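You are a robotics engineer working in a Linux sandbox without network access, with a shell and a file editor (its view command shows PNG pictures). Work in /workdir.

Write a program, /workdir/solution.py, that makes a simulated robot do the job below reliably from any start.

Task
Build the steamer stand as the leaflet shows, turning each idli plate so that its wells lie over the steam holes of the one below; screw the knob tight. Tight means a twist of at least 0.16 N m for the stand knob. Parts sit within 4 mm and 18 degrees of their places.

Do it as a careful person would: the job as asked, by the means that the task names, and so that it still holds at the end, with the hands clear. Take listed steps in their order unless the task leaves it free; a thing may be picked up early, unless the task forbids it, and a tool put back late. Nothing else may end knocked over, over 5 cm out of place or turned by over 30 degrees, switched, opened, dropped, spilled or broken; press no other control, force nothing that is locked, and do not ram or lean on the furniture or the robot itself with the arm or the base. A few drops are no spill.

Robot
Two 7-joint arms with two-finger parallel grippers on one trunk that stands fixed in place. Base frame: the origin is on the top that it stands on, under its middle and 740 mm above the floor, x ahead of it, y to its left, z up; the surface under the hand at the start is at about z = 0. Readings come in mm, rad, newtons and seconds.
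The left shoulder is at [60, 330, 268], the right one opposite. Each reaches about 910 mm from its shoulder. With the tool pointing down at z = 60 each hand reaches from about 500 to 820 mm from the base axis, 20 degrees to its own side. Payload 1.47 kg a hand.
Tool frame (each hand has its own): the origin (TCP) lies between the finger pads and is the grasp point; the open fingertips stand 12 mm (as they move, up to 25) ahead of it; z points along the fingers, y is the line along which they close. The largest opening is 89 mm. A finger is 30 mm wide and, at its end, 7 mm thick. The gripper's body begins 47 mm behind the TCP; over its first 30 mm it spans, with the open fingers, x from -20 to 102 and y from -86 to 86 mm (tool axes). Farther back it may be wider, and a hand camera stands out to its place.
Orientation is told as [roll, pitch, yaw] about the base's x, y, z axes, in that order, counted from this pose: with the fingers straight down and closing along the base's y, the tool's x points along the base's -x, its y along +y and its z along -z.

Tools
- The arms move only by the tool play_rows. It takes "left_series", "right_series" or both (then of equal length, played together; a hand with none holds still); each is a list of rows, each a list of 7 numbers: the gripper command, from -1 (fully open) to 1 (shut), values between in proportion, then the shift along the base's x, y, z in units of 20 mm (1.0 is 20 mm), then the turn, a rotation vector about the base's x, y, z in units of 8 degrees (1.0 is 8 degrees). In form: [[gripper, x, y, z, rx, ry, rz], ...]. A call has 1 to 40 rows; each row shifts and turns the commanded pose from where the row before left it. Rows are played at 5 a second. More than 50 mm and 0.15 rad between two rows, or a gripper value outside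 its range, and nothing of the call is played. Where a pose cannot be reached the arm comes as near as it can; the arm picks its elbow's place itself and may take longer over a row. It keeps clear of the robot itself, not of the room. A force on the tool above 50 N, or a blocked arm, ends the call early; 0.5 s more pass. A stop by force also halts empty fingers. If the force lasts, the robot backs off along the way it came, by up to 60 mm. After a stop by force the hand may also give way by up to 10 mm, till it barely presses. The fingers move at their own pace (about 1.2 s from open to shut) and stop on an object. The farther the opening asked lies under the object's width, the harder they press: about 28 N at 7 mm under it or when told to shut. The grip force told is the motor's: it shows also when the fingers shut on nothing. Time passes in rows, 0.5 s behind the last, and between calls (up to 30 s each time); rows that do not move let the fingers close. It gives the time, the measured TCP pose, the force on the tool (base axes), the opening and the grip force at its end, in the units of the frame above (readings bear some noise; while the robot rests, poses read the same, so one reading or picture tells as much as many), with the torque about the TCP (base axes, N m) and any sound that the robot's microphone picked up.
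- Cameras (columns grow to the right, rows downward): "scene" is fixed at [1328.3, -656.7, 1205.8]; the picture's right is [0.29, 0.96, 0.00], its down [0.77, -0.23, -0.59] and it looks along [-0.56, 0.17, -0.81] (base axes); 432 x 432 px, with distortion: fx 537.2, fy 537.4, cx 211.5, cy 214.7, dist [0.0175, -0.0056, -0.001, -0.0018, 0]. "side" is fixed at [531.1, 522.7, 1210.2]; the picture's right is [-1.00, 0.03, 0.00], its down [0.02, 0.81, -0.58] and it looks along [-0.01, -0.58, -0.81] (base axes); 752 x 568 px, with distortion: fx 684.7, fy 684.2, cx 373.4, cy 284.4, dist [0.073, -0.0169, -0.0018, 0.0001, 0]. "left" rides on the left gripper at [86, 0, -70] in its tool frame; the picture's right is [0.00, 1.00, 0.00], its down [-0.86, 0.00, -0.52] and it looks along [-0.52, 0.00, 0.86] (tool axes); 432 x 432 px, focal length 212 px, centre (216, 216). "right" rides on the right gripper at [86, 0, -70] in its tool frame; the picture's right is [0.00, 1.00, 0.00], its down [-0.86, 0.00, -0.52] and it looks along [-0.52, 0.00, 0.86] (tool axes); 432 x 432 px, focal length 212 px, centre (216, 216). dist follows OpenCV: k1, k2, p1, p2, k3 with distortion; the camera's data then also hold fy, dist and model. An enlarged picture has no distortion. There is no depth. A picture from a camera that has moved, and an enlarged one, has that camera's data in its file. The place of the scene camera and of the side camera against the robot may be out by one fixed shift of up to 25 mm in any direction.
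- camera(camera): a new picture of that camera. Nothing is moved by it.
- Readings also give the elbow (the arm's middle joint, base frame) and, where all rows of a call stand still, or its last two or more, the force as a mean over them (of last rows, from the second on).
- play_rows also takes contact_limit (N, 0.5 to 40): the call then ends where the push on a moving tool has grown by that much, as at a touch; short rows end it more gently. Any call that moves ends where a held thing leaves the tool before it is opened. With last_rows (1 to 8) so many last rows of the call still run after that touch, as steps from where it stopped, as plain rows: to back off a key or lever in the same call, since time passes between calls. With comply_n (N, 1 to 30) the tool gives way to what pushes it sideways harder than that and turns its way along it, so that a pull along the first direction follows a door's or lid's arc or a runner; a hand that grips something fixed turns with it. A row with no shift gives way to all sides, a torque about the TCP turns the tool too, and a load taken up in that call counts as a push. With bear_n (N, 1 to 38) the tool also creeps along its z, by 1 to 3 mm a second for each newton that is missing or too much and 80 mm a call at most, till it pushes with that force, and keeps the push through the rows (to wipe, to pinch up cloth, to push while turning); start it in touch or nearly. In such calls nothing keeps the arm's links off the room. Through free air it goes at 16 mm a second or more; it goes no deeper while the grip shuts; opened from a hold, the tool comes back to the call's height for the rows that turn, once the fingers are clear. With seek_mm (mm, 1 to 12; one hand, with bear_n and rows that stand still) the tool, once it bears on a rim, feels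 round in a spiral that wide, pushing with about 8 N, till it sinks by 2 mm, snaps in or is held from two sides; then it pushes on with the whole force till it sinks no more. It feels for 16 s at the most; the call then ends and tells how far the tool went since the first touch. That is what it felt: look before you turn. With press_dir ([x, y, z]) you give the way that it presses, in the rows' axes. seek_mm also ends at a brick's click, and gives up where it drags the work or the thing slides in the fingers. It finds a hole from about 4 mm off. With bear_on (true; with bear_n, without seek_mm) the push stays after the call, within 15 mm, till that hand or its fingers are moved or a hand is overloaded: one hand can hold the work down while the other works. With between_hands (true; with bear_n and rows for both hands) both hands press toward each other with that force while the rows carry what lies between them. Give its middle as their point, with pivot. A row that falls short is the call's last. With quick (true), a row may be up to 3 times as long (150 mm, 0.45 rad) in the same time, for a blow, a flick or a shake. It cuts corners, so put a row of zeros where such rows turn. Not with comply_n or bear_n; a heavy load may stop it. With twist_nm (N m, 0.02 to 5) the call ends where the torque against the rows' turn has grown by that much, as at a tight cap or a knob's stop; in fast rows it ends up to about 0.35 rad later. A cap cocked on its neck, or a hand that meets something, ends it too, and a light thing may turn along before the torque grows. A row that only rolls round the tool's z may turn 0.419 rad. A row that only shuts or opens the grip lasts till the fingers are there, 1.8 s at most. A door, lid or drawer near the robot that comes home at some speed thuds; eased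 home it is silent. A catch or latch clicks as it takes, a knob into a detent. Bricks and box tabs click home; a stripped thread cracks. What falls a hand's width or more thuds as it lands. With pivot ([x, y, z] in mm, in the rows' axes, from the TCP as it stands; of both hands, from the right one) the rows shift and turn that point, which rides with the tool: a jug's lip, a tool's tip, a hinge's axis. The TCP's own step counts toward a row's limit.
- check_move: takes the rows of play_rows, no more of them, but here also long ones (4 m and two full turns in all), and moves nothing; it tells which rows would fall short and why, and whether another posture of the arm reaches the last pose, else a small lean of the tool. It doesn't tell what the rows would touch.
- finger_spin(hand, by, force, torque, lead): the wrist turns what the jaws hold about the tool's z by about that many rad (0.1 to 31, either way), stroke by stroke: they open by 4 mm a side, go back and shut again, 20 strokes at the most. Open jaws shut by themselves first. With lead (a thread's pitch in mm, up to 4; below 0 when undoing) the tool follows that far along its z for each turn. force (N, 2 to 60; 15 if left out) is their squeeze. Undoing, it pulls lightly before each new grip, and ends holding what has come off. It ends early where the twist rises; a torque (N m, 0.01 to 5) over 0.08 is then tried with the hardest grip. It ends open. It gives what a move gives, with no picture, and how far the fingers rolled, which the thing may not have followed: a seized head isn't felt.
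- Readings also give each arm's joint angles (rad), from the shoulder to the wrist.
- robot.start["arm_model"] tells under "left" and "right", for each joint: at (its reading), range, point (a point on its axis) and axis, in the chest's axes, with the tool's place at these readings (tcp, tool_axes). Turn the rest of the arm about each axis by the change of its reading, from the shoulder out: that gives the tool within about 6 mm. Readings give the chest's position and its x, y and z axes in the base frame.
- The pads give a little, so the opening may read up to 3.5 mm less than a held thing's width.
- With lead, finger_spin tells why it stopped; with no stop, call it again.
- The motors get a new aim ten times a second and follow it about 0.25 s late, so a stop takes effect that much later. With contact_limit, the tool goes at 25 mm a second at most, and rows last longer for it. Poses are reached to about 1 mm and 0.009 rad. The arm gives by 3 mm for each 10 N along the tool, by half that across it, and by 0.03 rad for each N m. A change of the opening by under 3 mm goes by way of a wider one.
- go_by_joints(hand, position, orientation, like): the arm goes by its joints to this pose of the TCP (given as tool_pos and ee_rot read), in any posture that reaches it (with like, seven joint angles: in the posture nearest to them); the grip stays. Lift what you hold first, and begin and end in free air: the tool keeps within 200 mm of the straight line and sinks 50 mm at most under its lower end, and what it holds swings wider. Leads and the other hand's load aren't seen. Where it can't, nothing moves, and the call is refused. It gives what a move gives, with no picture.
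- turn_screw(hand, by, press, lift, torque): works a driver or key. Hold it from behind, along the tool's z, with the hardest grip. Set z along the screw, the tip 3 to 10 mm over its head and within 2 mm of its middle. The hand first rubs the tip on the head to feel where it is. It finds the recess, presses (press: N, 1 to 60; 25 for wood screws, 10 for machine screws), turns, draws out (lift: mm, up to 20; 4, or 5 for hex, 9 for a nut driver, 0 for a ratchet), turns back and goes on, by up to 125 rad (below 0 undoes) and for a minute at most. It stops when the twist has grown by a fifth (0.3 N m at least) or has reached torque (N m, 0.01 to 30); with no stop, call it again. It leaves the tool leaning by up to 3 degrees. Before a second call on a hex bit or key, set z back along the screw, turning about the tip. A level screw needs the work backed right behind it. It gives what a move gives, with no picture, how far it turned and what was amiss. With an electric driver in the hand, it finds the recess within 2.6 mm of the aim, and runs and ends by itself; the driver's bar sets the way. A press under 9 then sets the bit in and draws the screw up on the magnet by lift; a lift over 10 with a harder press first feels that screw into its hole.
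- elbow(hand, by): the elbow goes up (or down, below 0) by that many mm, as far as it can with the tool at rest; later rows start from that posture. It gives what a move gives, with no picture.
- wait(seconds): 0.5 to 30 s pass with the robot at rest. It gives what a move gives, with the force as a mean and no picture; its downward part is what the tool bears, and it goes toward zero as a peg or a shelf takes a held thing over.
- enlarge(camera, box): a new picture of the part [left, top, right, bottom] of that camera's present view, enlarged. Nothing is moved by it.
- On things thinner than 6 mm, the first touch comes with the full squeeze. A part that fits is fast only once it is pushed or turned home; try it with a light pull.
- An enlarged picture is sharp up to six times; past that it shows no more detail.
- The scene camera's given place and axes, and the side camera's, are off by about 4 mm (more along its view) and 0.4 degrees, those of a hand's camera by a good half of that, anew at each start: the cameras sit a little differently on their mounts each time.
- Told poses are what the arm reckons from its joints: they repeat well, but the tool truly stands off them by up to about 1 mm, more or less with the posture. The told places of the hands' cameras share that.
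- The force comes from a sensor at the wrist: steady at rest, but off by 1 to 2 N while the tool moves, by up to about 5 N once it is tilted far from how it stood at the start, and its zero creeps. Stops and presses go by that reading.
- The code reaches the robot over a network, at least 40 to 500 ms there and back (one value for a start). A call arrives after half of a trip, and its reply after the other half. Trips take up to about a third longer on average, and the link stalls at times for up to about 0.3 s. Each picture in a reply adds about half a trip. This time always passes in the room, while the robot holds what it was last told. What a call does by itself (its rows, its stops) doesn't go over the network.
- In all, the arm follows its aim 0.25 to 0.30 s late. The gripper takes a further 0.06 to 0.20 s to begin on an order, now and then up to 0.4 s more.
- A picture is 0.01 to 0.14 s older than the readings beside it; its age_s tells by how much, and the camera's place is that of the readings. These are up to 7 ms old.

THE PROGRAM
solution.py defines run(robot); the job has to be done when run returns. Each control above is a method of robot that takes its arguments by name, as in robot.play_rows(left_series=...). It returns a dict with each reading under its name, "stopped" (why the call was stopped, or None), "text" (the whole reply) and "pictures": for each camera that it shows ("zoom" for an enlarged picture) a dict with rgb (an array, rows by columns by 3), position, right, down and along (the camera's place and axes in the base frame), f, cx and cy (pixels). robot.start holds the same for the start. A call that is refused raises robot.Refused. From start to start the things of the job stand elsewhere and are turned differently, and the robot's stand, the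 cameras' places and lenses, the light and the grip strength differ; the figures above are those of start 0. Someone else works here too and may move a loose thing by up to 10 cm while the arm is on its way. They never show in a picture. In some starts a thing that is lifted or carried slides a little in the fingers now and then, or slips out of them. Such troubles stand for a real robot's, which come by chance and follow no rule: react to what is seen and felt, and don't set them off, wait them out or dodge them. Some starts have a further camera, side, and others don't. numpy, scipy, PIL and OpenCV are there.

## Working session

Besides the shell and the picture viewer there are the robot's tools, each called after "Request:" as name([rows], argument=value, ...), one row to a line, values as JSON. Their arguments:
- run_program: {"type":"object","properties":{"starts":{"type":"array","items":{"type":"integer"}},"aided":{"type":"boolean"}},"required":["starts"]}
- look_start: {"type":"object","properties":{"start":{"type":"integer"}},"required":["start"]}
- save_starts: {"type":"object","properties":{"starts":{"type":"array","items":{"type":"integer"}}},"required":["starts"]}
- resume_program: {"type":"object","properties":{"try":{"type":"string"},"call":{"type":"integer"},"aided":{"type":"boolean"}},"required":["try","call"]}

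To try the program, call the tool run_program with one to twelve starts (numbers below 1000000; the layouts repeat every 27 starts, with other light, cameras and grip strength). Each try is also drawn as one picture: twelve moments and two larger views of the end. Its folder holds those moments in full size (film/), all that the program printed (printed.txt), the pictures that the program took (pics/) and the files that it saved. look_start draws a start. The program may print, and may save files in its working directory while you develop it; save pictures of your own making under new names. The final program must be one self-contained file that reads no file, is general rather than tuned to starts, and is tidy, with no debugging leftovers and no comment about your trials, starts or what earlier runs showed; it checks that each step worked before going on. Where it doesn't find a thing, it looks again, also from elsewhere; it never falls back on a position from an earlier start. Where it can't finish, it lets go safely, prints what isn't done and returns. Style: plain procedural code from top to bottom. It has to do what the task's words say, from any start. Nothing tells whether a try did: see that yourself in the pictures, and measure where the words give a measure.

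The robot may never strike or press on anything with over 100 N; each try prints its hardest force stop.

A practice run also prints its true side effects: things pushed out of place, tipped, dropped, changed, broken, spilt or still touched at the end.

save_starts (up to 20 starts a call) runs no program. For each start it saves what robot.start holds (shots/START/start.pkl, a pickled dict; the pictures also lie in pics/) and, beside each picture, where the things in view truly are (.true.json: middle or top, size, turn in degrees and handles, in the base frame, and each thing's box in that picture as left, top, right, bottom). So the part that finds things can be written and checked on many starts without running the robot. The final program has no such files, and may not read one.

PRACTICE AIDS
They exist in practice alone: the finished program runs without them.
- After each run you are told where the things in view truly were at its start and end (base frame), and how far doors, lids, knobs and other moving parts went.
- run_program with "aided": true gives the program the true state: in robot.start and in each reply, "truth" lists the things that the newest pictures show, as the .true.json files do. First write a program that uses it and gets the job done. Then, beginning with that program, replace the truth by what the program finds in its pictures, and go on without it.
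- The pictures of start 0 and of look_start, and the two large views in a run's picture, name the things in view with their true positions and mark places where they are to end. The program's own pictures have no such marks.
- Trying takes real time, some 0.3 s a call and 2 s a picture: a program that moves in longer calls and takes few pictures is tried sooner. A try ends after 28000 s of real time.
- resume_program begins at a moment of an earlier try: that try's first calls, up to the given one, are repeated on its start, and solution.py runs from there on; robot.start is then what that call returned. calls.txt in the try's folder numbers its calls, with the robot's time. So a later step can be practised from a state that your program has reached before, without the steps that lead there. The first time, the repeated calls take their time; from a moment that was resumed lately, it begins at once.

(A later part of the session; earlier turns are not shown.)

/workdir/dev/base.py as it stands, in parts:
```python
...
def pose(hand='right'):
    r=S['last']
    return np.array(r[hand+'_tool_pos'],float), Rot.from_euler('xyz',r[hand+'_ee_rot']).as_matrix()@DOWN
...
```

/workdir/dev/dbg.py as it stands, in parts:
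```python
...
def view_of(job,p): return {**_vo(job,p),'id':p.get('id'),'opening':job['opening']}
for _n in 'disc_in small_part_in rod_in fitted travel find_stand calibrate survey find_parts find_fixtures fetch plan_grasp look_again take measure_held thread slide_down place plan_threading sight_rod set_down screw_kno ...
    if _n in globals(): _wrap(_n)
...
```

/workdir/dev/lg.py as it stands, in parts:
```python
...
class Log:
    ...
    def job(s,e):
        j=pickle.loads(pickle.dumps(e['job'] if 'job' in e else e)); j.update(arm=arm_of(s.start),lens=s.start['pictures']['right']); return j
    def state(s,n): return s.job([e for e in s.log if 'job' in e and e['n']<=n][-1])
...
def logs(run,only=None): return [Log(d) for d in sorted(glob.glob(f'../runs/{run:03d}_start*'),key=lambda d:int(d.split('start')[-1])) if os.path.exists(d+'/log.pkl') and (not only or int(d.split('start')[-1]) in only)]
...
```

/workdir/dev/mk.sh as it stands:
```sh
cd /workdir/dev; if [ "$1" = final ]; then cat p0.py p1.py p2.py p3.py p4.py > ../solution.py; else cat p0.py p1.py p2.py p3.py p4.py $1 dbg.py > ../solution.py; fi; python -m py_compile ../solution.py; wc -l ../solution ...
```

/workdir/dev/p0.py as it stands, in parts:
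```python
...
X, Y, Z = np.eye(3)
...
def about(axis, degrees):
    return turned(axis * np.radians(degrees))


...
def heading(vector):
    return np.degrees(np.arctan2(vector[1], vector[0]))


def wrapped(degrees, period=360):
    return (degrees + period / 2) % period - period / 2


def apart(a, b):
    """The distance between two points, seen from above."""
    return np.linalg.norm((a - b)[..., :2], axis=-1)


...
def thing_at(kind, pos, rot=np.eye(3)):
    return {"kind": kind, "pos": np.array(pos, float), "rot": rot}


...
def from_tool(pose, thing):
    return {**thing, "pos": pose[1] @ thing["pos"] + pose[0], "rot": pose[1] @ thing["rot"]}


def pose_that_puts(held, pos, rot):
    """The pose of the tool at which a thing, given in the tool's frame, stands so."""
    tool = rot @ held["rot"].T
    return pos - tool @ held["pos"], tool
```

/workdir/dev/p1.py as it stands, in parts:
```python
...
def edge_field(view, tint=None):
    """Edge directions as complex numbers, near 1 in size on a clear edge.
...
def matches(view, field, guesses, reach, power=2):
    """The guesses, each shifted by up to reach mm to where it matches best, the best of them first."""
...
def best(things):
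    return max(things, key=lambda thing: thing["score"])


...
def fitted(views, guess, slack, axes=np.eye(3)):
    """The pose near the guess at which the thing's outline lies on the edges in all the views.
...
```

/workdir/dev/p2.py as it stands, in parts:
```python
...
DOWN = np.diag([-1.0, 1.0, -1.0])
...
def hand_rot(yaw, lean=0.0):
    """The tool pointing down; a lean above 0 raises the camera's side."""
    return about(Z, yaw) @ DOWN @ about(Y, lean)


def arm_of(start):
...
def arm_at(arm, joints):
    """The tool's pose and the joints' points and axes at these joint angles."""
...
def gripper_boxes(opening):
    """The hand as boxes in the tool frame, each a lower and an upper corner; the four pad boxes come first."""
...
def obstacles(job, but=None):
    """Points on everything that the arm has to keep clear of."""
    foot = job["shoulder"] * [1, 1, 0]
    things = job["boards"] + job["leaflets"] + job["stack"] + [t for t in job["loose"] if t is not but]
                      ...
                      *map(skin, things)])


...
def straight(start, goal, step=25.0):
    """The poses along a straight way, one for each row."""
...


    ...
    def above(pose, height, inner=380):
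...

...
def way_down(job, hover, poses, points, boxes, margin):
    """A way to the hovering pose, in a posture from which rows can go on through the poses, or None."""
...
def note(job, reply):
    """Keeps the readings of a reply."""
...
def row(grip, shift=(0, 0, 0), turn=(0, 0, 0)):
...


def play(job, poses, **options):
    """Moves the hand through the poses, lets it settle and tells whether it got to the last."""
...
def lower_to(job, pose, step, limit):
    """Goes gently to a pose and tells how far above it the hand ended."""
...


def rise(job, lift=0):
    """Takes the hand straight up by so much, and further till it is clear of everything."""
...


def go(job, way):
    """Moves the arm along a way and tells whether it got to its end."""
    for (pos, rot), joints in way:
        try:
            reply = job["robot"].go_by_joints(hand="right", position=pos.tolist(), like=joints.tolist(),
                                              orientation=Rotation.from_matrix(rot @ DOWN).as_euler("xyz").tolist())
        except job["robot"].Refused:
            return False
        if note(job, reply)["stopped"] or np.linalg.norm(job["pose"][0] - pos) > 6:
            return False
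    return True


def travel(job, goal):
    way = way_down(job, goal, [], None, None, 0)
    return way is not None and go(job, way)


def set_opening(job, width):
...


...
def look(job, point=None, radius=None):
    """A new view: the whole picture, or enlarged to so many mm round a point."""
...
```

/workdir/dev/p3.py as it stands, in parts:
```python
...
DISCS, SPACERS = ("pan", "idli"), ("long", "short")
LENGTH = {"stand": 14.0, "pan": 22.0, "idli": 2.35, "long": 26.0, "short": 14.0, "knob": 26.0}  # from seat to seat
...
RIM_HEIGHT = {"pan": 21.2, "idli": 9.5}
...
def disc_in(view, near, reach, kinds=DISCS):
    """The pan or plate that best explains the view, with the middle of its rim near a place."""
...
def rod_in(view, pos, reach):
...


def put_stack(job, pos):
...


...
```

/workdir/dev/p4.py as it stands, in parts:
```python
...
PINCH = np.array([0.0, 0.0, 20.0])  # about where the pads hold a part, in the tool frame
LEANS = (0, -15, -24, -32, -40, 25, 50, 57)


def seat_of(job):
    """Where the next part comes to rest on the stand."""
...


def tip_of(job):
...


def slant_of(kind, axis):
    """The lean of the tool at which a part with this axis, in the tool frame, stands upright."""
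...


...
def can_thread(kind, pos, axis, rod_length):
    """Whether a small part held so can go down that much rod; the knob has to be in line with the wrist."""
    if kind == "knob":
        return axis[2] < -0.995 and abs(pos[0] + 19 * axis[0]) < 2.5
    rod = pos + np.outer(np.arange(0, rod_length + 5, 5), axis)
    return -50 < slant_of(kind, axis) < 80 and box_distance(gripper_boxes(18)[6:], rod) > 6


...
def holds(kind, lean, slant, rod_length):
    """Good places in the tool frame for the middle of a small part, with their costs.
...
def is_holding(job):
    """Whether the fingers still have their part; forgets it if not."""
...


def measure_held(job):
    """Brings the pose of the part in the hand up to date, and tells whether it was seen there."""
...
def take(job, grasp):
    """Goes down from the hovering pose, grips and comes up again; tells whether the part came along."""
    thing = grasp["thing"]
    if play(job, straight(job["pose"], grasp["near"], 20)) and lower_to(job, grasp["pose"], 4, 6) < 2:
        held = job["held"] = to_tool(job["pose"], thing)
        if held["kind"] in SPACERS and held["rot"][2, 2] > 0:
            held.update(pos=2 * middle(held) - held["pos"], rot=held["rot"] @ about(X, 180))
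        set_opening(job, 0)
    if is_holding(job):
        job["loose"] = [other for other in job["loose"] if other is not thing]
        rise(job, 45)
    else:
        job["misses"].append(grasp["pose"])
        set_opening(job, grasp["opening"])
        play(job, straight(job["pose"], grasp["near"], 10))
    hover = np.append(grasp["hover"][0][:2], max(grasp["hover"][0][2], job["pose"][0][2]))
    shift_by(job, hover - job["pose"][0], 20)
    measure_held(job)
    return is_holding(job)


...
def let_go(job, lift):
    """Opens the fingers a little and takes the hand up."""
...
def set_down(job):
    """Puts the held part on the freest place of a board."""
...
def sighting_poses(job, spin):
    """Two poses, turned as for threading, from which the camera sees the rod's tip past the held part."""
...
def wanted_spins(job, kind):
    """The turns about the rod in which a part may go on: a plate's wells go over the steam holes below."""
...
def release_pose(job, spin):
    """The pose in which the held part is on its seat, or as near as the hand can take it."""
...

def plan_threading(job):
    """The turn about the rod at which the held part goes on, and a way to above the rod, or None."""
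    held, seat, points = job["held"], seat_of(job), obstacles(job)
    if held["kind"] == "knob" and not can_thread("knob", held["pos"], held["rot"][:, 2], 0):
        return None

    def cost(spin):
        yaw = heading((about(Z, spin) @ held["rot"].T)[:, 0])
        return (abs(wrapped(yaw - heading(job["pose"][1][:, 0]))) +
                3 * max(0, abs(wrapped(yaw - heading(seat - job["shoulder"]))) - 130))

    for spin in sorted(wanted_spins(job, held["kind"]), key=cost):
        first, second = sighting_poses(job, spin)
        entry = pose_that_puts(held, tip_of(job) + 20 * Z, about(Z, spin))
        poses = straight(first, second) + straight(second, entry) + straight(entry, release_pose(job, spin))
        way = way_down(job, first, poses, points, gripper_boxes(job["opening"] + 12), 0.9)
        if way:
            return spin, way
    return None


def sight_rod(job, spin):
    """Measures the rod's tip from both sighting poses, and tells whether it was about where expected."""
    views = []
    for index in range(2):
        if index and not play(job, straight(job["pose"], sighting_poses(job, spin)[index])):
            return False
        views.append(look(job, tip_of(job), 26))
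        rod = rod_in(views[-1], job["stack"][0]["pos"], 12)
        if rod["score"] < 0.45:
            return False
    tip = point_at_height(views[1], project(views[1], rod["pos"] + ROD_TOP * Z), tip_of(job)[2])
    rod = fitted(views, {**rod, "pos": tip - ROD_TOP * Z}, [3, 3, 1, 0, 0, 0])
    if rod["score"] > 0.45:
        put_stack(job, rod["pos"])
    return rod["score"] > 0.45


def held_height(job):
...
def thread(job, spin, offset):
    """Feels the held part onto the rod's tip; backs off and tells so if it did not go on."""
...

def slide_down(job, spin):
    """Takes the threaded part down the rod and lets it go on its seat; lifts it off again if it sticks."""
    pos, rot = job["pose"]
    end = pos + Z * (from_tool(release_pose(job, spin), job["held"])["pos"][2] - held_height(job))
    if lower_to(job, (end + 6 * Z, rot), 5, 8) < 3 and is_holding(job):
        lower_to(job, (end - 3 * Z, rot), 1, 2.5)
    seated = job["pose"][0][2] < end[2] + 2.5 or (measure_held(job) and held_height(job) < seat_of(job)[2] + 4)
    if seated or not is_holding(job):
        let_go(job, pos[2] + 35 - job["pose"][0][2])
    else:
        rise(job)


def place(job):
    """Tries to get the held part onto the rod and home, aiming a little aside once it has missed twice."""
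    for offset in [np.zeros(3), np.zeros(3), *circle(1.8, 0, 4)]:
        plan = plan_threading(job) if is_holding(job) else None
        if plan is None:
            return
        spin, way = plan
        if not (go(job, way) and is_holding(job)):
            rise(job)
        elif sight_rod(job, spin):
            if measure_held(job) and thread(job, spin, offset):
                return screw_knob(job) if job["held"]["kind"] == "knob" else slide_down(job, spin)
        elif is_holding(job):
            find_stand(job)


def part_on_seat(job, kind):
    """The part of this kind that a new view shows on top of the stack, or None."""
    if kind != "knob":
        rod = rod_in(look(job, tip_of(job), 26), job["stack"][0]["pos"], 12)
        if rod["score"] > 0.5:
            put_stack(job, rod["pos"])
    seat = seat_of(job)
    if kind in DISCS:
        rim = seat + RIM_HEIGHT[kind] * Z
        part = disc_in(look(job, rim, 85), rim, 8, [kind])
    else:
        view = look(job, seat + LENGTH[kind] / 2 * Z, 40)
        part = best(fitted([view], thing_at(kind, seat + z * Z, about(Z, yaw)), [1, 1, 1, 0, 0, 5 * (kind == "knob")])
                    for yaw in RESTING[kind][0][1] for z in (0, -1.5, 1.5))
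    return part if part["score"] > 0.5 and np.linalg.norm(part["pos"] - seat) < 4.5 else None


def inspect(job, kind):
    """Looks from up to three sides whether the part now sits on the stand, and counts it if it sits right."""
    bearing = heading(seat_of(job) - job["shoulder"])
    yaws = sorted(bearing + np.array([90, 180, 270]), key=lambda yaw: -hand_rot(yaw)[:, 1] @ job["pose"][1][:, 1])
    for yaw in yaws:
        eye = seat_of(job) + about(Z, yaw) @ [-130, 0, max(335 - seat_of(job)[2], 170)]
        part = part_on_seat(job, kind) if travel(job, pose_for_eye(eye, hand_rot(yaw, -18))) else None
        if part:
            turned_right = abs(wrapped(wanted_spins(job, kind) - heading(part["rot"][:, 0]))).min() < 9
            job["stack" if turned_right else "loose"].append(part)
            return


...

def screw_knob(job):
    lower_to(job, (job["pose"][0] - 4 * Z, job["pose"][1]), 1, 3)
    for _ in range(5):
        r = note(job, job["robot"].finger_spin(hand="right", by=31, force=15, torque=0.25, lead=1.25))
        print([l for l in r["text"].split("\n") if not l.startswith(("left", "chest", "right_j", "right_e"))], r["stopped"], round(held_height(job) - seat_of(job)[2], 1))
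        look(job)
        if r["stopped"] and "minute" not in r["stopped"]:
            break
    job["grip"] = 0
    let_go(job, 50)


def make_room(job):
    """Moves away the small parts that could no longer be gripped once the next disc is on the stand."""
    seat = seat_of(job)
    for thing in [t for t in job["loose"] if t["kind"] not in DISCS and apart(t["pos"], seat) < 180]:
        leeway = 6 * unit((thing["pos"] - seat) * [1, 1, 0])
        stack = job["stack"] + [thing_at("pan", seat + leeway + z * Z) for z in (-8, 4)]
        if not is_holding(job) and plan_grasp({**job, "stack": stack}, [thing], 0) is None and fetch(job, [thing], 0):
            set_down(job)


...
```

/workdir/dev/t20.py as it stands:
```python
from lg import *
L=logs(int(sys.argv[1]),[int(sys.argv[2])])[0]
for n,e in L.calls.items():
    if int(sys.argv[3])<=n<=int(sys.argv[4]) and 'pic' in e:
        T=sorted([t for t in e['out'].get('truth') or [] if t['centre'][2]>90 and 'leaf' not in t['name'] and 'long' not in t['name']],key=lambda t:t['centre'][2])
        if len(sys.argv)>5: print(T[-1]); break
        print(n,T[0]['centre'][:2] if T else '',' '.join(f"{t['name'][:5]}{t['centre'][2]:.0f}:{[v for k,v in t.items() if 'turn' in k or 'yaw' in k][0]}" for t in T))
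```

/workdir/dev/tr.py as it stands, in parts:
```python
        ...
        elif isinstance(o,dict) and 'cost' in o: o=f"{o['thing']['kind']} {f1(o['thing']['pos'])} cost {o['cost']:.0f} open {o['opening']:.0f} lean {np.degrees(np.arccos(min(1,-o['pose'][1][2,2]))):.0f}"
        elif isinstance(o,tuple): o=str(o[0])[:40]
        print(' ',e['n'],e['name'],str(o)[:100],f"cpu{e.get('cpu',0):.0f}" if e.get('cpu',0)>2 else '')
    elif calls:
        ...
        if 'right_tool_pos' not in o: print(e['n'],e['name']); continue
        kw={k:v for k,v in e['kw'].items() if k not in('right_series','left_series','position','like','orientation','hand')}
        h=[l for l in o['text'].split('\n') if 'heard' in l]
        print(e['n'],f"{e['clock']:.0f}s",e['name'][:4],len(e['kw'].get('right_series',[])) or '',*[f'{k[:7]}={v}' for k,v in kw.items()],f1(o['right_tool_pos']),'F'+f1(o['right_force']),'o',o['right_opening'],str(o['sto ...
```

```bash
cd /workdir/dev && python - <<'E'
import re
s=open('lg.py').read()
s=s.replace("j.update(arm=arm_of(s.start),lens=s.start['pictures']['right']); return j","st=s.first(); j.update(arm=arm_of(st),lens=st['pictures']['right']); return j\n    def first(s):\n        if not hasattr(s,'_f'): s._f=s.start if min(s.calls)==1 else next(l.start for l in (Log(d) for d in sorted(glob.glob('../runs/*_start'+s.name)) if os.path.exists(d+'/log.pkl')) if min(l.calls)==1)\n        return s._f")
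open('lg.py','w').write(s)
E
python - <<'E'
import os; os.chdir('/workdir/dev')
import sys; sys.path.insert(0,'.')
from lg import *
L=logs(13,[81])[0]
for n in list(range(447,467))+[490,491,493,504]:
    e=L.calls[n]
    if e['name']=='go_by_joints' and n not in(454,455,462,463,464,465): print(n,np.array(e['kw']['like']),np.array(e['out'].get('right_joint angles',[])))
for kind in('long','short'):
  for lean in LEANS:
    rot=hand_rot(0,lean); sl=slant_of(kind,X@rot)
    print(kind,lean,sl,[sorted(round(c) for c,p in holds(kind,lean,sl,r))[:2] for r in(180,100,30)])
E
```

```text
447 [-0.42 -0.34  0.    2.12  0.    1.36  0.29] [-0.4  -0.34 -0.02  2.12 -0.01  1.36  0.29]
448 [-0.83  0.74  0.    1.36  0.95  2.35 -2.36] [-0.84  0.74  0.02  1.36  0.94  2.34 -2.36]
450 [-0.83  0.7   0.    1.34  0.99  2.39 -2.29] [-0.85  0.7   0.03  1.34  0.98  2.38 -2.29]
451 [ 0.25 -0.21  0.    1.95 -0.22  1.28  1.09] []
452 [-0.85  0.63  0.    1.26  1.14  2.47 -2.1 ] [-0.88  0.63  0.06  1.26  1.11  2.45 -2.09]
453 [ 0.17  0.4   0.    1.26 -0.3   1.28  1.01] []
456 [ 1.11  0.15  0.    1.5  -0.2   1.56  1.91] []
457 [ 0.94 -0.38  0.    2.06 -0.21  1.49  1.74] [ 0.96 -0.38 -0.02  2.06 -0.21  1.49  1.74]
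459 [-0.13  0.38  0.    1.35 -0.28  1.09  0.74] [-0.12  0.38 -0.02  1.34 -0.28  1.09  0.75]
461 [-0.83  0.7   0.    1.34  0.99  2.39 -2.29] []
466 [ 0.55  0.11  0.    2.26 -0.    0.77  1.25] [ 0.49  0.12  0.05  2.26 -0.01  0.77  1.25]
490 [ 0.69 -0.15  0.    1.97 -0.27  1.28 -1.68] [ 0.66 -0.15  0.03  1.97 -0.26  1.28 -1.68]
491 [-0.8   0.6   0.    1.39  0.81  2.22 -2.38] [-0.81  0.6   0.01  1.39  0.81  2.21 -2.38]
504 [-0.66  0.48  0.    1.52  0.92  2.11 -2.29] [-0.65  0.48 -0.    1.51  0.92  2.12 -2.29]
long 0 -90 [[100, 100], [100, 100], [100, 100]]
long -15 75 [[16, 17], [16, 17], [16, 17]]
long -24 66 [[26, 32], [26, 32], [26, 32]]
long -32 58 [[30, 33], [30, 33], [30, 33]]
long -40 50 [[80, 97], [30, 47], [30, 47]]
long 25 -65 [[117, 118], [117, 118], [117, 118]]
long 50 -40 [[31, 45], [31, 45], [31, 45]]
long 57 -33 [[30, 40], [30, 40], [30, 40]]
short 0 -90 [[100, 100], [100, 100], [100, 100]]
short -15 75 [[37, 42], [37, 42], [37, 42]]
short -24 66 [[50, 59], [50, 59], [50, 59]]
short -32 58 [[55, 60], [55, 60], [55, 60]]
short -40 50 [[106, 109], [56, 59], [56, 59]]
short 25 -65 [[118, 119], [118, 119], [118, 119]]
short 50 -40 [[57], [57], [57]]
short 57 -33 [[52], [52], [52]]
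```

```bash
cd /workdir/dev && cp p4.py p4_old.py && python - <<'E'
s=open('p2.py').read()
old=s[s.index('def go(job, way):'):s.index('def travel(job, goal):')]
new='''def go(job, way):
    """Moves the arm along a way, in shorter legs where one is refused, and tells whether it got to its end."""
    for (pos, rot), joints in way:
        try:
            reply = job["robot"].go_by_joints(hand="right", position=pos.tolist(), like=joints.tolist(),
                                              orientation=Rotation.from_matrix(rot @ DOWN).as_euler("xyz").tolist())
            arrived = not note(job, reply)["stopped"] and np.linalg.norm(job["pose"][0] - pos) < 6
        except job["robot"].Refused:
            halfway = (job["joints"] + joints) / 2
            arrived = (abs(joints - halfway).max() > 0.2 and
                       go(job, [(arm_at(job["arm"], halfway)[:2], halfway), ((pos, rot), joints)]))
        if not arrived:
            return False
    return True


'''
s=s.replace(old,new); open('p2.py','w').write(s)

s=open('p4.py').read()
old=s[s.index('def plan_threading(job):'):s.index('def sight_rod(job, spin):')]
new='''def plan_threading(job):
    """The turn about the rod at which the held part goes on, and a way to above the rod, or None."""
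    held, seat, points = job["held"], seat_of(job), obstacles(job)
    if held["kind"] not in DISCS and not can_thread(held["kind"], held["pos"], held["rot"][:, 2], 0):
        return None

    def cost(spin):
        yaw = heading((about(Z, spin) @ held["rot"].T)[:, 0])
        return (abs(wrapped(yaw - heading(job["pose"][1][:, 0]))) +
                3 * max(0, abs(wrapped(yaw - heading(seat - job["shoulder"]))) - 130))

    for spin in sorted(wanted_spins(job, held["kind"]), key=cost):
        first, second = sighting_poses(job, spin)
        entry = pose_that_puts(held, tip_of(job) + 20 * Z, about(Z, spin))
        poses = straight(first, second) + straight(second, entry)
        if held["kind"] == "knob":
            poses += [pose_that_puts(held, tip_of(job), about(Z, spin - turn)) for turn in range(0, FIRST_STROKE + 20, 15)]
        else:
            poses += straight(entry, release_pose(job, spin))
        way = way_down(job, first, poses, points, gripper_boxes(job["opening"] + 12), 0.9)
        if way:
            return spin, way
    return None


'''
s=s.replace(old,new)
s=s.replace('''    """Whether a small part held so can go down that much rod; the knob has to be in line with the wrist."""
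    if kind == "knob":
        return axis[2] < -0.995 and abs(pos[0] + 19 * axis[0]) < 2.5
''','''    """Whether a small part held so can go down that much rod; the knob has to be about in line with the wrist."""
    if kind == "knob":
        return axis[2] < -0.985 and abs(pos[0] + 19 * axis[0]) < 7
''')
s=s.replace('''LEANS = (0, -15, -24, -32, -40, 25, 50, 57)
''','''LEANS = (0, -15, -24, -32, -40, 25, 50, 57)
FIRST_STROKE, STROKE, LOBE = 225, 270, 45  # degrees by which the knob is turned at a time, and between its lobes
TIGHT = 0.16  # N m
''')
old=s[s.index('def slide_down(job, spin):'):s.index('def place(job):')]
new='''def slide_down(job, spin):
    """Takes the threaded part down the rod and lets it go on its seat; lifts it off again if it sticks."""
    pos, rot = job["pose"]
    end = pos + Z * (from_tool(release_pose(job, spin), job["held"])["pos"][2] - held_height(job))
    if lower_to(job, (end + 6 * Z, rot), 5, 8) < 3:
        for limit in (2.5, 4):
            if is_holding(job) and job["pose"][0][2] > end[2] + 2:
                lower_to(job, (end - 3 * Z, rot), 1, limit)
    seated = job["pose"][0][2] < end[2] + 3.5 or (measure_held(job) and held_height(job) < seat_of(job)[2] + 5)
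    if seated or not is_holding(job):
        let_go(job, pos[2] + 35 - job["pose"][0][2])
    else:
        rise(job)


def wind(job, degrees, step=8.3, **options):
    """Turns the hand about the rod, clockwise from above."""
    count = int(abs(degrees) / step) + 1
    rows = [row(job["grip"], turn=-Z * np.radians(degrees / count))] * count
    pivot = (tip_of(job) - job["pose"][0]) * [1, 1, 0]
    return note(job, job["robot"].play_rows(right_series=rows, pivot=pivot.tolist(), **options))


def start_knob(job):
    """Turns the knob far enough for its thread to take, and lets it go."""
    wind(job, FIRST_STROKE, bear_n=6, twist_nm=0.12)
    let_go(job, 45)


'''
s=s.replace(old,new)
s=s.replace("return screw_knob(job) if","return start_knob(job) if")
old=s[s.index('def part_on_seat(job, kind):'):s.index('def inspect(job, kind):')]
new='''def knob_on_rod(job, seat):
    """The knob as a new view shows it, anywhere on the rod's thread."""
    view = look(job, seat + 17 * Z, 45)
    guesses = [thing_at("knob", seat + 5 * Z, about(Z, yaw)) for yaw in range(0, LOBE, 5)]
    return best(fitted([view], guess, [3, 3, 5, 0, 0, 5]) for guess in matches(view, edge_field(view), guesses, 14)[:3])


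def part_on_seat(job, kind):
    """The part of this kind that a new view shows on top of the stack, or None."""
    if kind == "knob":
        knob = knob_on_rod(job, seat_of(job))
        return knob if knob["score"] > 0.42 and apart(knob["pos"], seat_of(job)) < 12 else None
    rod = rod_in(look(job, tip_of(job), 26), job["stack"][0]["pos"], 12)
    if rod["score"] > 0.5:
        put_stack(job, rod["pos"])
    seat = seat_of(job)
    if kind in DISCS:
        rim = seat + RIM_HEIGHT[kind] * Z
        part = disc_in(look(job, rim, 85), rim, 8, [kind])
    else:
        view = look(job, seat + LENGTH[kind] / 2 * Z, 40)
        part = best(fitted([view], thing_at(kind, seat + z * Z), [1, 1, 1, 0, 0, 0]) for z in (0, -1.5, 1.5))
    return part if part["score"] > 0.5 and np.linalg.norm(part["pos"] - seat) < 4.5 else None


'''
s=s.replace(old,new)
old=s[s.index('def screw_knob(job):'):s.index('def make_room(job):')]
new='''def stroke(job, start, degrees, step, push, twist):
    """Grips the knob, turns it till the twist is reached, lets go and winds back; tells whether it was reached.

    The push keeps the stand from turning along.
    """
    set_opening(job, 0)
    before = job["joints"][6]
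    reply = wind(job, degrees, step, bear_n=push, twist_nm=twist)
    set_opening(job, 46)
    look(job)
    wind(job, -LOBE * round(np.degrees(job["joints"][6] - before) / LOBE))
    return bool(reply["stopped"])


def tighten(job):
    knob = job["stack"][-1]
    yaw = heading(knob["pos"] - job["shoulder"]) + STROKE / 2 - 180
    set_opening(job, 46)
    if not travel(job, (knob["pos"] + 80 * Z, hand_rot(yaw))):
        return False
    knob.update(knob_on_rod(job, seat_of(job) - LENGTH["knob"] * Z))
    start = knob["pos"] + 33 * Z, hand_rot(yaw + wrapped(heading(knob["rot"][:, 0]) + LOBE / 2 - yaw, LOBE))
    put_stack(job, np.append(knob["pos"][:2], job["stack"][0]["pos"][2]))
    play(job, straight(job["pose"], (start[0] + 25 * Z, start[1])))
    lower_to(job, start, 4, 5)
    for _ in range(12):
        if stroke(job, start, STROKE, 8.3, 8, 0.1):
            break
    for twist in (0.2, 0.3):
        stroke(job, start, 45, 1.5, 20, twist)
    rise(job, 45)
    look(job)
    knob.update(knob_on_rod(job, seat_of(job) - LENGTH["knob"] * Z))


'''
s=s.replace(old,new)
s=s.replace('''            break
    if is_holding(job):
        set_down(job)
    visit''','''            break
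    else:
        tighten(job)
    if is_holding(job):
        set_down(job)
    visit''')
open('p4.py','w').write(s)
s=open('dbg.py').read()
s=s.replace("find_strays tighten","find_strays tighten stroke start_knob knob_on_rod")
open('dbg.py','w').write(s)
s=open('tr.py').read()
s=s.replace("'o',o['right_opening']","*(['T',o['right_ft_torque'][2],'j7',o['right_joint angles'][6]] if 'twist_nm' in kw or o['right_opening']>40 and o['right_tool_pos'][2]<260 else []),'o',o['right_opening']").replace("'orientation','hand')","'orientation','hand','pivot')").replace("o=str(o[0])[:40]","o=str(o[0])[:40]\n        elif isinstance(o,list): o=str(o[0])[:20]")
open('tr.py','w').write(s)
E
sh mk.sh; cat t9b.py
```

```text
1445 ../solution.py
from t9 import *
def pick(job,g):
    job['loose']=[t for t in job['loose'] if t is not g['thing']]; k=g['thing']['kind']; h=job['held']=to_tool(g['pose'],g['thing']); job['pose'],job['joints']=g['way'][-1]; job['opening']=4 if k in DISCS else 2*RADIUS[k]
    if k in DISCS: job['held']=to_tool(next(rim_grasps(g['thing']))['pose'],g['thing'])
    if k in SPACERS and h['rot'][2,2]>0: h.update(pos=2*middle(h)-h['pos'],rot=h['rot']@about(X,180))
    rise(job)
    return f"{k[0]}{round(np.degrees(np.arccos(min(1,-g['pose'][1][2,2]))))}"+(f"/{slant_of(k,h['rot'][:,2])}" if k not in DISCS and is_lying(g['thing']) else '')+'+'*(len(g['way'])-1)
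import lg,t9
G=plan_grasp.__globals__
def go_(job,way): job['pose'],job['joints']=way[-1]; return True
def play_(job,poses,**k):
    for p in poses: job['joints']=joints_for(job['arm'],job['joints'],p)
    job['pose']=poses[-1]; return True
def so_(job,w): job['opening']=w
def lt_(job,pose,st,lim): play_(job,[(pose[0]+3*Z*(lim==2.5),pose[1])]); return 0
G.update(go=go_,play=play_,set_opening=so_,measure_held=lambda j:True,lower_to=lt_)
def fetch_(job,th,rl):
    job['opening']=30; g=plan_grasp(job,th,rl)
    if not g: out.append('!!NOGRASP '+str([(t['kind'],middle(t).round()) for t in th])); return False
    out.append(pick(job,g)); return True
G['fetch']=fetch_
for s in (map(int,sys.argv[1:]) if sys.argv[1:] else range(27)):
    job=scene(s); job['misses']=[]; job['pose']=pose_for_eye(880*ALONG+170*OUTWARD+440*Z,hand_rot(135,24)); job['joints']=posture(job,job['pose']); out=[]; t0=time.time()
    for kind in ORDER[1:]:
        p=None
        if kind in DISCS:
            n=len(out); make_room(job)
            if len(out)>n: out.append('>>')
        for k in range(4):
            rl=ROD_TOP-seat_of(job)[2]
            if not fetch_(job,[t for t in job['loose'] if t['kind']==kind],rl): break
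            if kind in DISCS or can_thread(kind,job['held']['pos'],job['held']['rot'][:,2],rl):
                p=plan_threading(job)
                if p: break
                out.append('!NOTHREAD')
            set_down(job); out.append('>'+('!!STUCK' if job['held'] else ''))
        job['stack'].append(thing_at(kind,seat_of(job),about(Z,p[0] if p else 0)))
        if p: job['pose']=pose_that_puts(job['held'],tip_of(job)+38*Z,about(Z,p[0])); job['joints']=joints_for(job['arm'],p[1][-1][1],job['pose'])
        job['held']=None
        b=heading(seat_of(job)-job['shoulder']); n=0
        for yaw in sorted(b+np.array([90,180,270]),key=lambda yaw:-hand_rot(yaw)[:,1]@job['pose'][1][:,1]):
            if travel(job,pose_for_eye(seat_of(job)+about(Z,yaw)@[-130,0,max(335-seat_of(job)[2],170)],hand_rot(yaw,-18))): break
            out.append('?')
    print(s,' '.join(out),f'{time.time()-t0:.0f}s',flush=True)
```

```bash
cd /workdir/dev && timeout 500 python t9b.py 3 5 1 && (nohup python t9b.py > dry.txt 2>&1 &)
```

```text
3 p8 s40 p14 l40+ i0 l40 i0+ l24 i0 l0 i0 s25 k0+ 8s
5 p8 s40 p14 l40 i0 l32+ i0 l15/75+ i0 l0 i0 s0 k0 4s
1 p8 s40 p8 l40+ i0 l32+ i0 l24 i0 l0 i0 s0 k15+ > k0 11s
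```

Request:
run_program(starts=[111,113], aided=true)

```text
start 111: the program ran to its end; ended at 606 s after 417 calls; force stops 0; side effects: none; picture: runs/015_start111/film.png
truly, at the start (base frame, mm): steamer stand middle [537.0, -359.0, 107.0], turned 139.0 degrees; dhokla pan middle [869.0, -524.0, 23.0], turned 109.0 degrees; short spacer middle [801.0, -342.0, 7.0], turned 169.0 degrees; dhokla pan middle [780.0, -700.0, 23.0], turned -50.0 degrees; long spacer middle [617.0, -286.0, 13.0], turned 48.0 degrees; idli plate middle [586.0, -548.0, 24.0], turned 147.0 degrees; long spacer middle [676.0, -415.0, 25.0], turned 54.0 degrees; idli plate middle [328.0, -276.0, 24.0], turned -177.0 degrees; long spacer middle [415.0, -435.0, 13.0], turned 79.0 degrees; idli plate middle [135.0, -178.0, 23.0], turned 115.0 degrees; long spacer middle [669.0, -215.0, 13.0], turned -179.0 degrees; idli plate middle [313.0, -7.0, 24.0], turned 55.0 degrees; short spacer middle [565.0, -111.0, 7.0], turned 158.0 degrees; stand knob middle [456.0, -176.0, 25.0], turned -58.0 degrees; steamer stand leaflet middle [305.0, -635.0, 133.0], turned 135.0 degrees; plate board middle [333.0, -156.0, 6.0], turned 133.0 degrees
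truly, at the end (base frame, mm): steamer stand middle [564.0, -346.0, 107.0], turned 142.0 degrees; dhokla pan middle [564.0, -346.0, 61.0], turned 112.0 degrees; short spacer middle [564.0, -346.0, 193.0], turned -38.0 degrees; dhokla pan middle [564.0, -347.0, 25.0], turned -46.0 degrees; long spacer middle [564.0, -345.0, 85.0], turned 71.0 degrees; idli plate middle [564.0, -346.0, 98.0], turned 155.0 degrees; long spacer middle [564.0, -346.0, 142.0], turned 65.0 degrees; idli plate middle [564.0, -345.0, 155.0], turned 155.0 degrees; long spacer middle [564.0, -346.0, 113.0], turned 46.0 degrees; idli plate middle [564.0, -345.0, 183.0], turned -111.0 degrees; long spacer middle [564.0, -345.0, 170.0], turned -168.0 degrees; idli plate middle [564.0, -346.0, 126.0], turned 94.0 degrees; short spacer middle [564.0, -346.0, 43.0], turned 169.0 degrees; stand knob middle [564.0, -346.0, 220.0], turned 27.0 degrees; plate board middle [333.0, -156.0, 6.0], turned 133.0 degrees
195 refused go_by_joints it found no way there; nothing moved
22survey 393stroke 403stroke 408stroke 413rise
clock 606.2 calls 417 cpu 36

start 113: the program ran to its end; ended at 810 s after 458 calls; force stops 0; side effects: none; picture: runs/015_start113/film.png
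truly, at the start (base frame, mm): steamer stand middle [485.0, -334.0, 107.0], turned 131.0 degrees; dhokla pan middle [843.0, -555.0, 23.0], turned -46.0 degrees; short spacer middle [618.0, -295.0, 7.0], turned -2.0 degrees; dhokla pan middle [714.0, -706.0, 23.0], turned 110.0 degrees; long spacer middle [735.0, -412.0, 25.0], turned -21.0 degrees; idli plate middle [588.0, -533.0, 24.0], turned 145.0 degrees; long spacer middle [442.0, -460.0, 13.0], turned 93.0 degrees; idli plate middle [364.0, -229.0, 24.0], turned -127.0 degrees; long spacer middle [547.0, -214.0, 13.0], turned 115.0 degrees; idli plate middle [136.0, -171.0, 22.0], turned 65.0 degrees; long spacer middle [509.0, -51.0, 8.0], turned 134.0 degrees; idli plate middle [293.0, -9.0, 24.0], turned 56.0 degrees; short spacer middle [371.0, -89.0, 19.0], turned 162.0 degrees; stand knob middle [638.0, -411.0, 25.0], turned 98.0 degrees; plate board middle [328.0, -142.0, 6.0], turned 135.0 degrees; steamer stand leaflet middle [343.0, -657.0, 133.0], turned 131.0 degrees
truly, at the end (base frame, mm): steamer stand middle [472.0, -316.0, 107.0], turned 128.0 degrees; dhokla pan middle [472.0, -315.0, 61.0], turned -47.0 degrees; short spacer middle [472.0, -315.0, 43.0], turned -12.0 degrees; dhokla pan middle [472.0, -316.0, 25.0], turned 77.0 degrees; long spacer middle [471.0, -315.0, 170.0], turned 2.0 degrees; idli plate middle [471.0, -316.0, 155.0], turned 135.0 degrees; long spacer middle [472.0, -315.0, 113.0], turned 87.0 degrees; idli plate middle [472.0, -315.0, 98.0], turned -133.0 degrees; long spacer middle [472.0, -315.0, 85.0], turned 107.0 degrees; idli plate middle [471.0, -316.0, 183.0], turned 48.0 degrees; long spacer middle [472.0, -316.0, 142.0], turned 159.0 degrees; idli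 plate middle [471.0, -315.0, 126.0], turned 48.0 degrees; short spacer middle [471.0, -315.0, 193.0], turned 142.0 degrees; stand knob middle [472.0, -316.0, 220.0], turned -40.0 degrees; plate board middle [328.0, -142.0, 6.0], turned 135.0 degrees
22survey 95travel 434stroke 444stroke 449stroke 454rise
clock 810.0 calls 458 cpu 42
```

```bash
cd /workdir/dev; python tr.py 15 111 376 417 | cut -c1-210; python t20.py 15 111 378 417; cat dry.txt | grep -E '\?|!'
```

```text
376 enlarge
  376 rod_in tip (539.3,-361.5,-0.2) tilt 0 s0.63 
377 516s play 5 (580.8,-353.4,277.1) F(0.5,-0.4,-0.4) o 32.1 
378 enlarge
  378 rod_in tip (539.4,-361.5,-0.3) tilt 0 s0.58 
  378 measure_held True 
379 enlarge
  379 thread True 
380 518s play 3 (538.2,-359.3,266.0) F(0.3,-0.9,-0.5) o 32.1 
381 520s play 5 contact=4 (538.4,-360.4,251.1) F(-0.1,-0.3,-0.5) o 32.1 
382 522s play 7 contact=6 (538.8,-360.2,244.5) F(0.1,-0.3,-0.4) o 32.1 
  382 measure_held True 
383 enlarge
  383 start_knob None 
384 528s play 28 bear_n=6 twist_n=0.12 (539.4,-361.8,241.7) F(-1.6,0.8,5.5) T 0.02 j7 1.639 o 31.5 
  384 let_go None 
385 530s play 1 (539.4,-361.8,241.6) F(0.3,-0.3,-0.4) T -0.01 j7 1.641 o 43.2 
  385 rise True 
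386 531s play 5 (539.0,-361.8,282.6) F(0.4,-0.2,-0.5) o 43.2 
  386 inspect None 
387 532s go_b  (538.4,-388.2,329.7) F(0.0,0.2,0.2) o 43.2 
  387 part_on_seat knob (539.4,-361.3,206.9) tilt 0 s0.65 
  387 knob_on_rod knob (539.4,-361.3,206.9) tilt 0 s0.65 
388 enlarge
  388 tighten None 
389 534s play 1 (538.2,-387.8,329.4) F(0.4,0.2,0.1) o 46.5 
390 539s go_b  (539.7,-361.0,286.6) F(0.3,-0.5,-0.1) o 46.5 
  390 knob_on_rod knob (540.5,-362.4,206.1) tilt 0 s0.67 
391 enlarge
392 540s play 2 (540.1,-362.0,264.5) F(0.2,-0.4,-0.4) o 46.5 
393 542s play 8 contact=5 (541.0,-362.8,239.4) F(0.4,-0.2,-0.5) T -0.01 j7 -2.281 o 46.5 
  393 stroke False 
394 544s play 1 (541.1,-362.7,239.7) F(0.8,0.0,-0.2) o 32.7 
395 554s play 33 bear_n=8 twist_n=0.1 (544.6,-362.2,239.3) F(5.5,-0.7,7.5) T 0.02 j7 2.431 o 32.7 
396 556s play 1 (545.5,-362.3,238.9) F(0.3,0.0,-0.2) T -0.02 j7 2.431 o 45.9 
397 camera
398 564s play 33 (536.4,-366.7,232.5) F(2.7,-2.3,0.7) T -0.08 j7 -2.29 o 45.9 
  398 stroke True 
399 565s play 1 (535.9,-366.8,231.9) F(1.8,-1.9,-0.8) o 0.0 
400 568s play 33 bear_n=8 twist_n=0.1 (533.9,-355.8,219.2) F(-2.7,-0.4,0.3) T 0.0 j7 -0.927 o 0.0 stopped in row 10 (right hand): the torque grew by the amoun
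401 570s play 1 (535.4,-354.9,223.2) F(-1.7,0.7,4.2) T 0.01 j7 -0.923 o 44.7 
402 camera
403 573s play 11 (535.0,-369.8,224.4) F(1.5,-2.7,5.7) T -0.12 j7 -2.534 o 45.3 
  403 stroke False 
404 574s play 1 (534.8,-369.0,223.0) F(2.5,-2.5,4.3) o 0.0 
405 581s play 31 bear_n=20 twist_n=0.2 (534.4,-367.6,216.5) F(-0.6,-8.4,19.4) T -0.14 j7 -1.744 o 0.0 
406 584s play 1 (533.4,-368.2,219.7) F(-2.3,-0.4,5.0) T 0.05 j7 -1.751 o 45.6 
407 camera
408 586s play 6 (541.9,-369.2,220.3) F(-1.2,-6.2,23.6) T -0.08 j7 -2.552 o 46.5 
  408 stroke False 
409 587s play 1 (539.7,-370.5,214.5) F(-1.7,-7.8,17.3) o 0.0 
410 594s play 31 bear_n=20 twist_n=0.3 (533.0,-361.6,212.3) F(-8.6,0.6,19.7) T 0.1 j7 -1.749 o 0.0 
411 597s play 1 (533.2,-360.8,216.1) F(-2.3,-0.3,4.9) T 0.03 j7 -1.758 o 44.7 
412 camera
413 599s play 6 (536.9,-372.5,214.9) F(-2.6,-5.6,20.9) T -0.06 j7 -2.564 o 45.3 
  413 rise False 
414 601s play 6 (532.2,-368.0,264.1) F(0.4,-0.1,-0.3) o 45.6 
415 camera
  415 knob_on_rod knob (527.7,-356.3,204.5) tilt 0 s0.23 
416 enlarge
417 606s go_b  (505.3,-264.1,351.6) F(0.7,-0.7,-0.6) o 45.6 
378 [539.0, -361.0] idli 98:151.0 steam107:138.0 idli 126:90.0 idli 155:150.0 idli 183:89.0 short193:165.0 stand256:172.0
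379 [539.0, -361.0] idli 98:151.0 steam107:138.0 idli 126:90.0 idli 155:150.0 idli 183:89.0 short193:165.0 stand256:172.0
383 [539.0, -361.0] idli 98:151.0 steam107:138.0 idli 126:90.0 idli 155:150.0 idli 183:89.0 short193:165.0 stand224:172.0
388 [539.0, -361.0] idli 98:150.0 steam107:138.0 idli 126:89.0 idli 155:150.0 idli 183:89.0 short193:164.0 stand221:-53.0
391 [539.0, -361.0] idli 98:150.0 steam107:138.0 idli 126:89.0 idli 155:150.0 idli 183:89.0 short193:164.0 stand221:-53.0
397 [545.0, -364.0] idli 98:141.0 steam107:129.0 idli 126:80.0 idli 155:141.0 idli 183:80.0 short193:156.0 stand220:37.0
402 [567.0, -358.0] idli 104:150.0 steam114:138.0 idli 133:89.0 idli 161:150.0 idli 190:89.0 short200:163.0 stand226:1.0
407 [567.0, -349.0] idli 103:154.0 steam112:141.0 idli 132:93.0 idli 160:153.0 idli 189:177.0 short199:-108.0 stand225:30.0
412 [570.0, -347.0] idli 103:154.0 steam113:142.0 idli 132:93.0 idli 160:154.0 idli 190:-144.0 short200:-69.0 stand225:10.0
415 [564.0, -346.0] idli 98:155.0 steam107:142.0 idli 126:94.0 idli 155:155.0 idli 183:-111.0 short193:-38.0 stand220:27.0
416 [564.0, -346.0] idli 98:155.0 steam107:142.0 idli 126:94.0 idli 155:155.0 idli 183:-111.0 short193:-38.0 stand220:27.0
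6 l24/66 >> p8+ s40 p20 l15/75 i0 l32 i0 l24 ? i0 l25 ? i0 ? s0 k0 4s
9 !!NOGRASP [('short', array([ 649., -250.,    7.]))] >> p8 s40 !!NOGRASP [('short', array([ 649., -250.,    7.]))] >> p20 l40 !!NOGRASP [('short', array([ 649., -250.,    7.]))] >> i0 l32 !!NOGRASP [('short', array([ 649., -250.,    7.]))] >> i0+ l24 !!NOGRASP [('short', array([ 649., -250.,    7.]))] >> i0 l0 !!NOGRASP [('short', array([ 649., -250.,    7.]))] >> i0 !!NOGRASP [('short', array([ 649., -250.,    7.]))] k0 3s
```

```bash
cd /workdir/dev && python tr.py 15 113 424 441 | grep -v '^  ' | cut -c1-150; cat > b1.py <<'E'
    def show(tag, r):
        print(_ST["n"], tag, r["right_tool_pos"], r["right_ee_rot"][:2], r["right_force"], r["right_ft_torque"], r["right_opening"], r["right_joint angles"][6], (r["stopped"] or "")[:90])
    def rows(tag, rs, **kw):
        show(tag, note(job, robot.play_rows(right_series=rs, **kw)))
    def goto(tag, pose):
        play(job, straight(job["pose"], pose)); print(_ST["n"], tag, np.round(job["pose"][0] - pose[0], 1))
    def stand():
        T = robot.camera(camera="right")["truth"]; print("    ", [(t["centre"], t["yaw"]) for t in T if t["name"] in ("steamer stand", "stand knob")])
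    start = job["pose"]
    stand()
    for k in range(3):
        rows("open90", [row(job["grip"], turn=-Z * np.pi / 22)] * 11)
    rows("back", [row(job["grip"], turn=Z * np.pi / 8)] * 12)
    goto("home", start)
    set_opening(job, 0)
    for k in range(3):
        rows("plain90", [row(1, -Z * 0.1, -Z * np.pi / 22)] * 11, twist_nm=0.1)
    stand()
    set_opening(job, 46)
    rows("back", [row(job["grip"], turn=Z * np.pi / 8)] * 12)
    goto("home", (start[0] - Z, start[1]))
    set_opening(job, 0)
    rows("press", [row(1, -Z * 2)] * 2)
    rows("fast", [row(1, -Z * 0.08, -Z * np.pi / 8)] * 12, twist_nm=0.1)
    stand()
    set_opening(job, 46)
    rows("back", [row(job["grip"], turn=Z * np.pi / 8)] * 12)
    goto("home", (start[0] - 2 * Z, start[1]))
    set_opening(job, 0)
    rows("bear", [row(1, turn=-Z * np.pi / 22)] * 33, twist_nm=0.1, bear_n=8)
    stand()
    set_opening(job, 46)
    rows("back", [row(job["grip"], turn=Z * np.pi / 8)] * 12)
    goto("home", (np.append(job["pose"][0][:2], start[0][2] - 3), start[1]))
    stand()
E
python res.py 15 111 393 b1.py && sh mk.sh rs.py && sed -n '391,393p' ../runs/015_start111/calls.txt
```

```text
424 enlarge
425 719s play 28 bear_n=6 twist_n=0.12 (487.2,-333.1,240.7) F(-0.5,2.4,6.3) T 0.01 j7 2.936 o 32.7 
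426 721s play 1 (487.3,-333.0,240.7) F(0.0,-1.2,0.3) T -0.02 j7 2.939 o 44.7 
427 723s play 5 (486.2,-334.3,283.1) F(0.2,-0.9,0.2) o 44.7 
428 729s go_b  (487.5,-306.8,329.0) F(0.3,0.3,0.8) o 44.7 
429 enlarge
430 732s play 1 (487.3,-306.6,329.0) F(0.3,0.0,0.8) o 45.9 
431 734s go_b  (488.4,-335.1,286.1) F(0.1,-1.3,0.3) o 45.9 
432 enlarge
433 736s play 3 (488.6,-334.8,263.2) F(0.0,-1.4,0.1) o 45.9 
434 739s play 8 contact=5 (489.1,-334.7,237.9) F(0.2,-1.2,0.0) T -0.01 j7 -2.234 o 45.9 
435 740s play 1 (489.1,-334.8,238.1) F(-0.1,-1.5,0.2) o 31.5 
436 749s play 33 bear_n=8 twist_n=0.1 (492.7,-333.1,238.3) F(4.2,0.8,7.7) T 0.02 j7 2.443 o 31.5 
437 751s play 1 (493.3,-332.7,237.8) F(0.3,-1.2,0.1) T -0.01 j7 2.447 o 45.9 
438 camera
439 760s play 33 (489.3,-340.7,234.5) F(3.5,-0.6,2.7) T -0.11 j7 -2.241 o 46.8 
440 761s play 1 (488.7,-339.3,235.8) F(3.6,0.1,3.5) o 30.9 
441 764s play 33 bear_n=8 twist_n=0.1 (482.1,-340.4,232.0) F(-1.6,-3.5,0.6) T -0.01 j7 -1.328 o 28.8 stopped in row 8 (right hand): the torque grew by
1484 ../solution.py
391 540.1 s play_rows
392 542.4 s play_rows
393 543.8 s play_rows
```

Request:
resume_program(try="015_start111", call=392, aided=true)

```text
start 111: the program ran to its end; ended at 601 s after 28 calls; force stops 0; side effects: none; picture: runs/016_start111/film.png
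truly, at the start (base frame, mm): steamer stand middle [537.0, -359.0, 107.0], turned 139.0 degrees; dhokla pan middle [869.0, -524.0, 23.0], turned 109.0 degrees; short spacer middle [801.0, -342.0, 7.0], turned 169.0 degrees; dhokla pan middle [780.0, -700.0, 23.0], turned -50.0 degrees; long spacer middle [617.0, -286.0, 13.0], turned 48.0 degrees; idli plate middle [586.0, -548.0, 24.0], turned 147.0 degrees; long spacer middle [676.0, -415.0, 25.0], turned 54.0 degrees; idli plate middle [328.0, -276.0, 24.0], turned -177.0 degrees; long spacer middle [415.0, -435.0, 13.0], turned 79.0 degrees; idli plate middle [135.0, -178.0, 23.0], turned 115.0 degrees; long spacer middle [669.0, -215.0, 13.0], turned -179.0 degrees; idli plate middle [313.0, -7.0, 24.0], turned 55.0 degrees; short spacer middle [565.0, -111.0, 7.0], turned 158.0 degrees; stand knob middle [456.0, -176.0, 25.0], turned -58.0 degrees; steamer stand leaflet middle [305.0, -635.0, 133.0], turned 135.0 degrees; plate board middle [333.0, -156.0, 6.0], turned 133.0 degrees
truly, at the end (base frame, mm): steamer stand middle [541.0, -363.0, 107.0], turned 124.0 degrees; dhokla pan middle [541.0, -364.0, 61.0], turned 94.0 degrees; short spacer middle [541.0, -364.0, 190.0], turned 161.0 degrees; dhokla pan middle [541.0, -364.0, 25.0], turned -64.0 degrees; long spacer middle [541.0, -363.0, 85.0], turned 53.0 degrees; idli plate middle [541.0, -364.0, 98.0], turned 137.0 degrees; long spacer middle [542.0, -363.0, 139.0], turned 46.0 degrees; idli plate middle [541.0, -364.0, 152.0], turned 136.0 degrees; long spacer middle [541.0, -363.0, 114.0], turned 28.0 degrees; idli plate middle [541.0, -364.0, 181.0], turned 75.0 degrees; long spacer middle [541.0, -364.0, 168.0], turned 174.0 degrees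; idli plate middle [261.0, -7.0, 22.0], turned 51.0 degrees; short spacer middle [542.0, -364.0, 43.0], turned 151.0 degrees; stand knob middle [541.0, -363.0, 218.0], turned -145.0 degrees; pan board middle [707.0, -545.0, 6.0], turned 137.0 degrees; plate board middle [333.0, -156.0, 6.0], turned 133.0 degrees
     [([539.0, -362.0, 107.0], 138.0), ([539.0, -362.0, 221.0], -54.0)]
395 open90 [540.7, -363.3, 238.9] [0.002, -0.003] [0.1, -0.1, -0.3] [0.02, 0.02, -0.01] 45.9 -0.705 
396 open90 [540.9, -363.1, 238.6] [0.002, -0.004] [0.7, -0.2, -0.1] [0.03, 0.13, -0.01] 45.9 0.862 
397 open90 [540.9, -362.8, 238.8] [0.002, -0.002] [0.7, -0.4, -0.6] [0.07, 0.12, 0.0] 45.9 2.429 
398 back [540.6, -362.8, 238.5] [-0.004, 0.0] [0.5, 0.0, -0.5] [0.0, 0.09, -0.01] 45.9 -2.279 
399 home [0.8 0.3 0.3]
401 plain90 [541.4, -362.5, 239.3] [0.005, -0.002] [0.2, 1.5, 2.5] [0.05, 0.11, 0.02] 32.7 -0.702 
402 plain90 [542.6, -362.1, 239.3] [-0.002, 0.0] [3.4, 0.9, 2.1] [0.0, -0.02, 0.03] 32.7 0.864 
403 plain90 [542.5, -364.2, 239.0] [0.0, -0.007] [3.3, -1.2, 2.7] [0.0, 0.12, 0.03] 32.7 2.433 
     [([541.0, -365.0, 107.0], 126.0), ([541.0, -365.0, 220.0], 36.0)]
406 back [541.5, -362.7, 236.2] [0.005, -0.005] [0.2, -0.4, 0.0] [0.07, 0.04, -0.01] 45.9 -2.278 
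407 home [-0.6  0.1 -0.1]
409 press [540.1, -363.7, 239.2] [-0.002, 0.002] [-4.2, -0.8, 6.4] [0.1, 0.2, -0.02] 32.7 -2.279 
410 fast [540.6, -365.1, 238.2] [-0.002, 0.0] [-4.3, -2.1, 7.4] [-0.02, 0.17, 0.01] 32.7 2.433 
     [([542.0, -363.0, 107.0], 125.0), ([542.0, -363.0, 219.0], 126.0)]
413 back [541.2, -363.1, 233.3] [0.002, 0.005] [0.4, -0.6, -0.2] [0.09, 0.07, -0.02] 45.9 -2.285 
414 home [-0.2 -0.5  0. ]
416 bear [540.6, -364.0, 236.4] [-0.002, -0.002] [-4.4, -1.4, 8.5] [0.12, 0.22, 0.03] 32.7 2.436 
     [([541.0, -363.0, 107.0], 124.0), ([541.0, -363.0, 218.0], -145.0)]
419 back [540.7, -363.1, 231.1] [0.0, -0.002] [0.3, -0.6, -0.4] [0.1, 0.05, -0.01] 45.9 -2.274 
420 home [ 0.   0.2 -0.4]
     [([541.0, -363.0, 107.0], 124.0), ([541.0, -363.0, 218.0], -145.0)]

clock 600.8 calls 421 cpu 1
```

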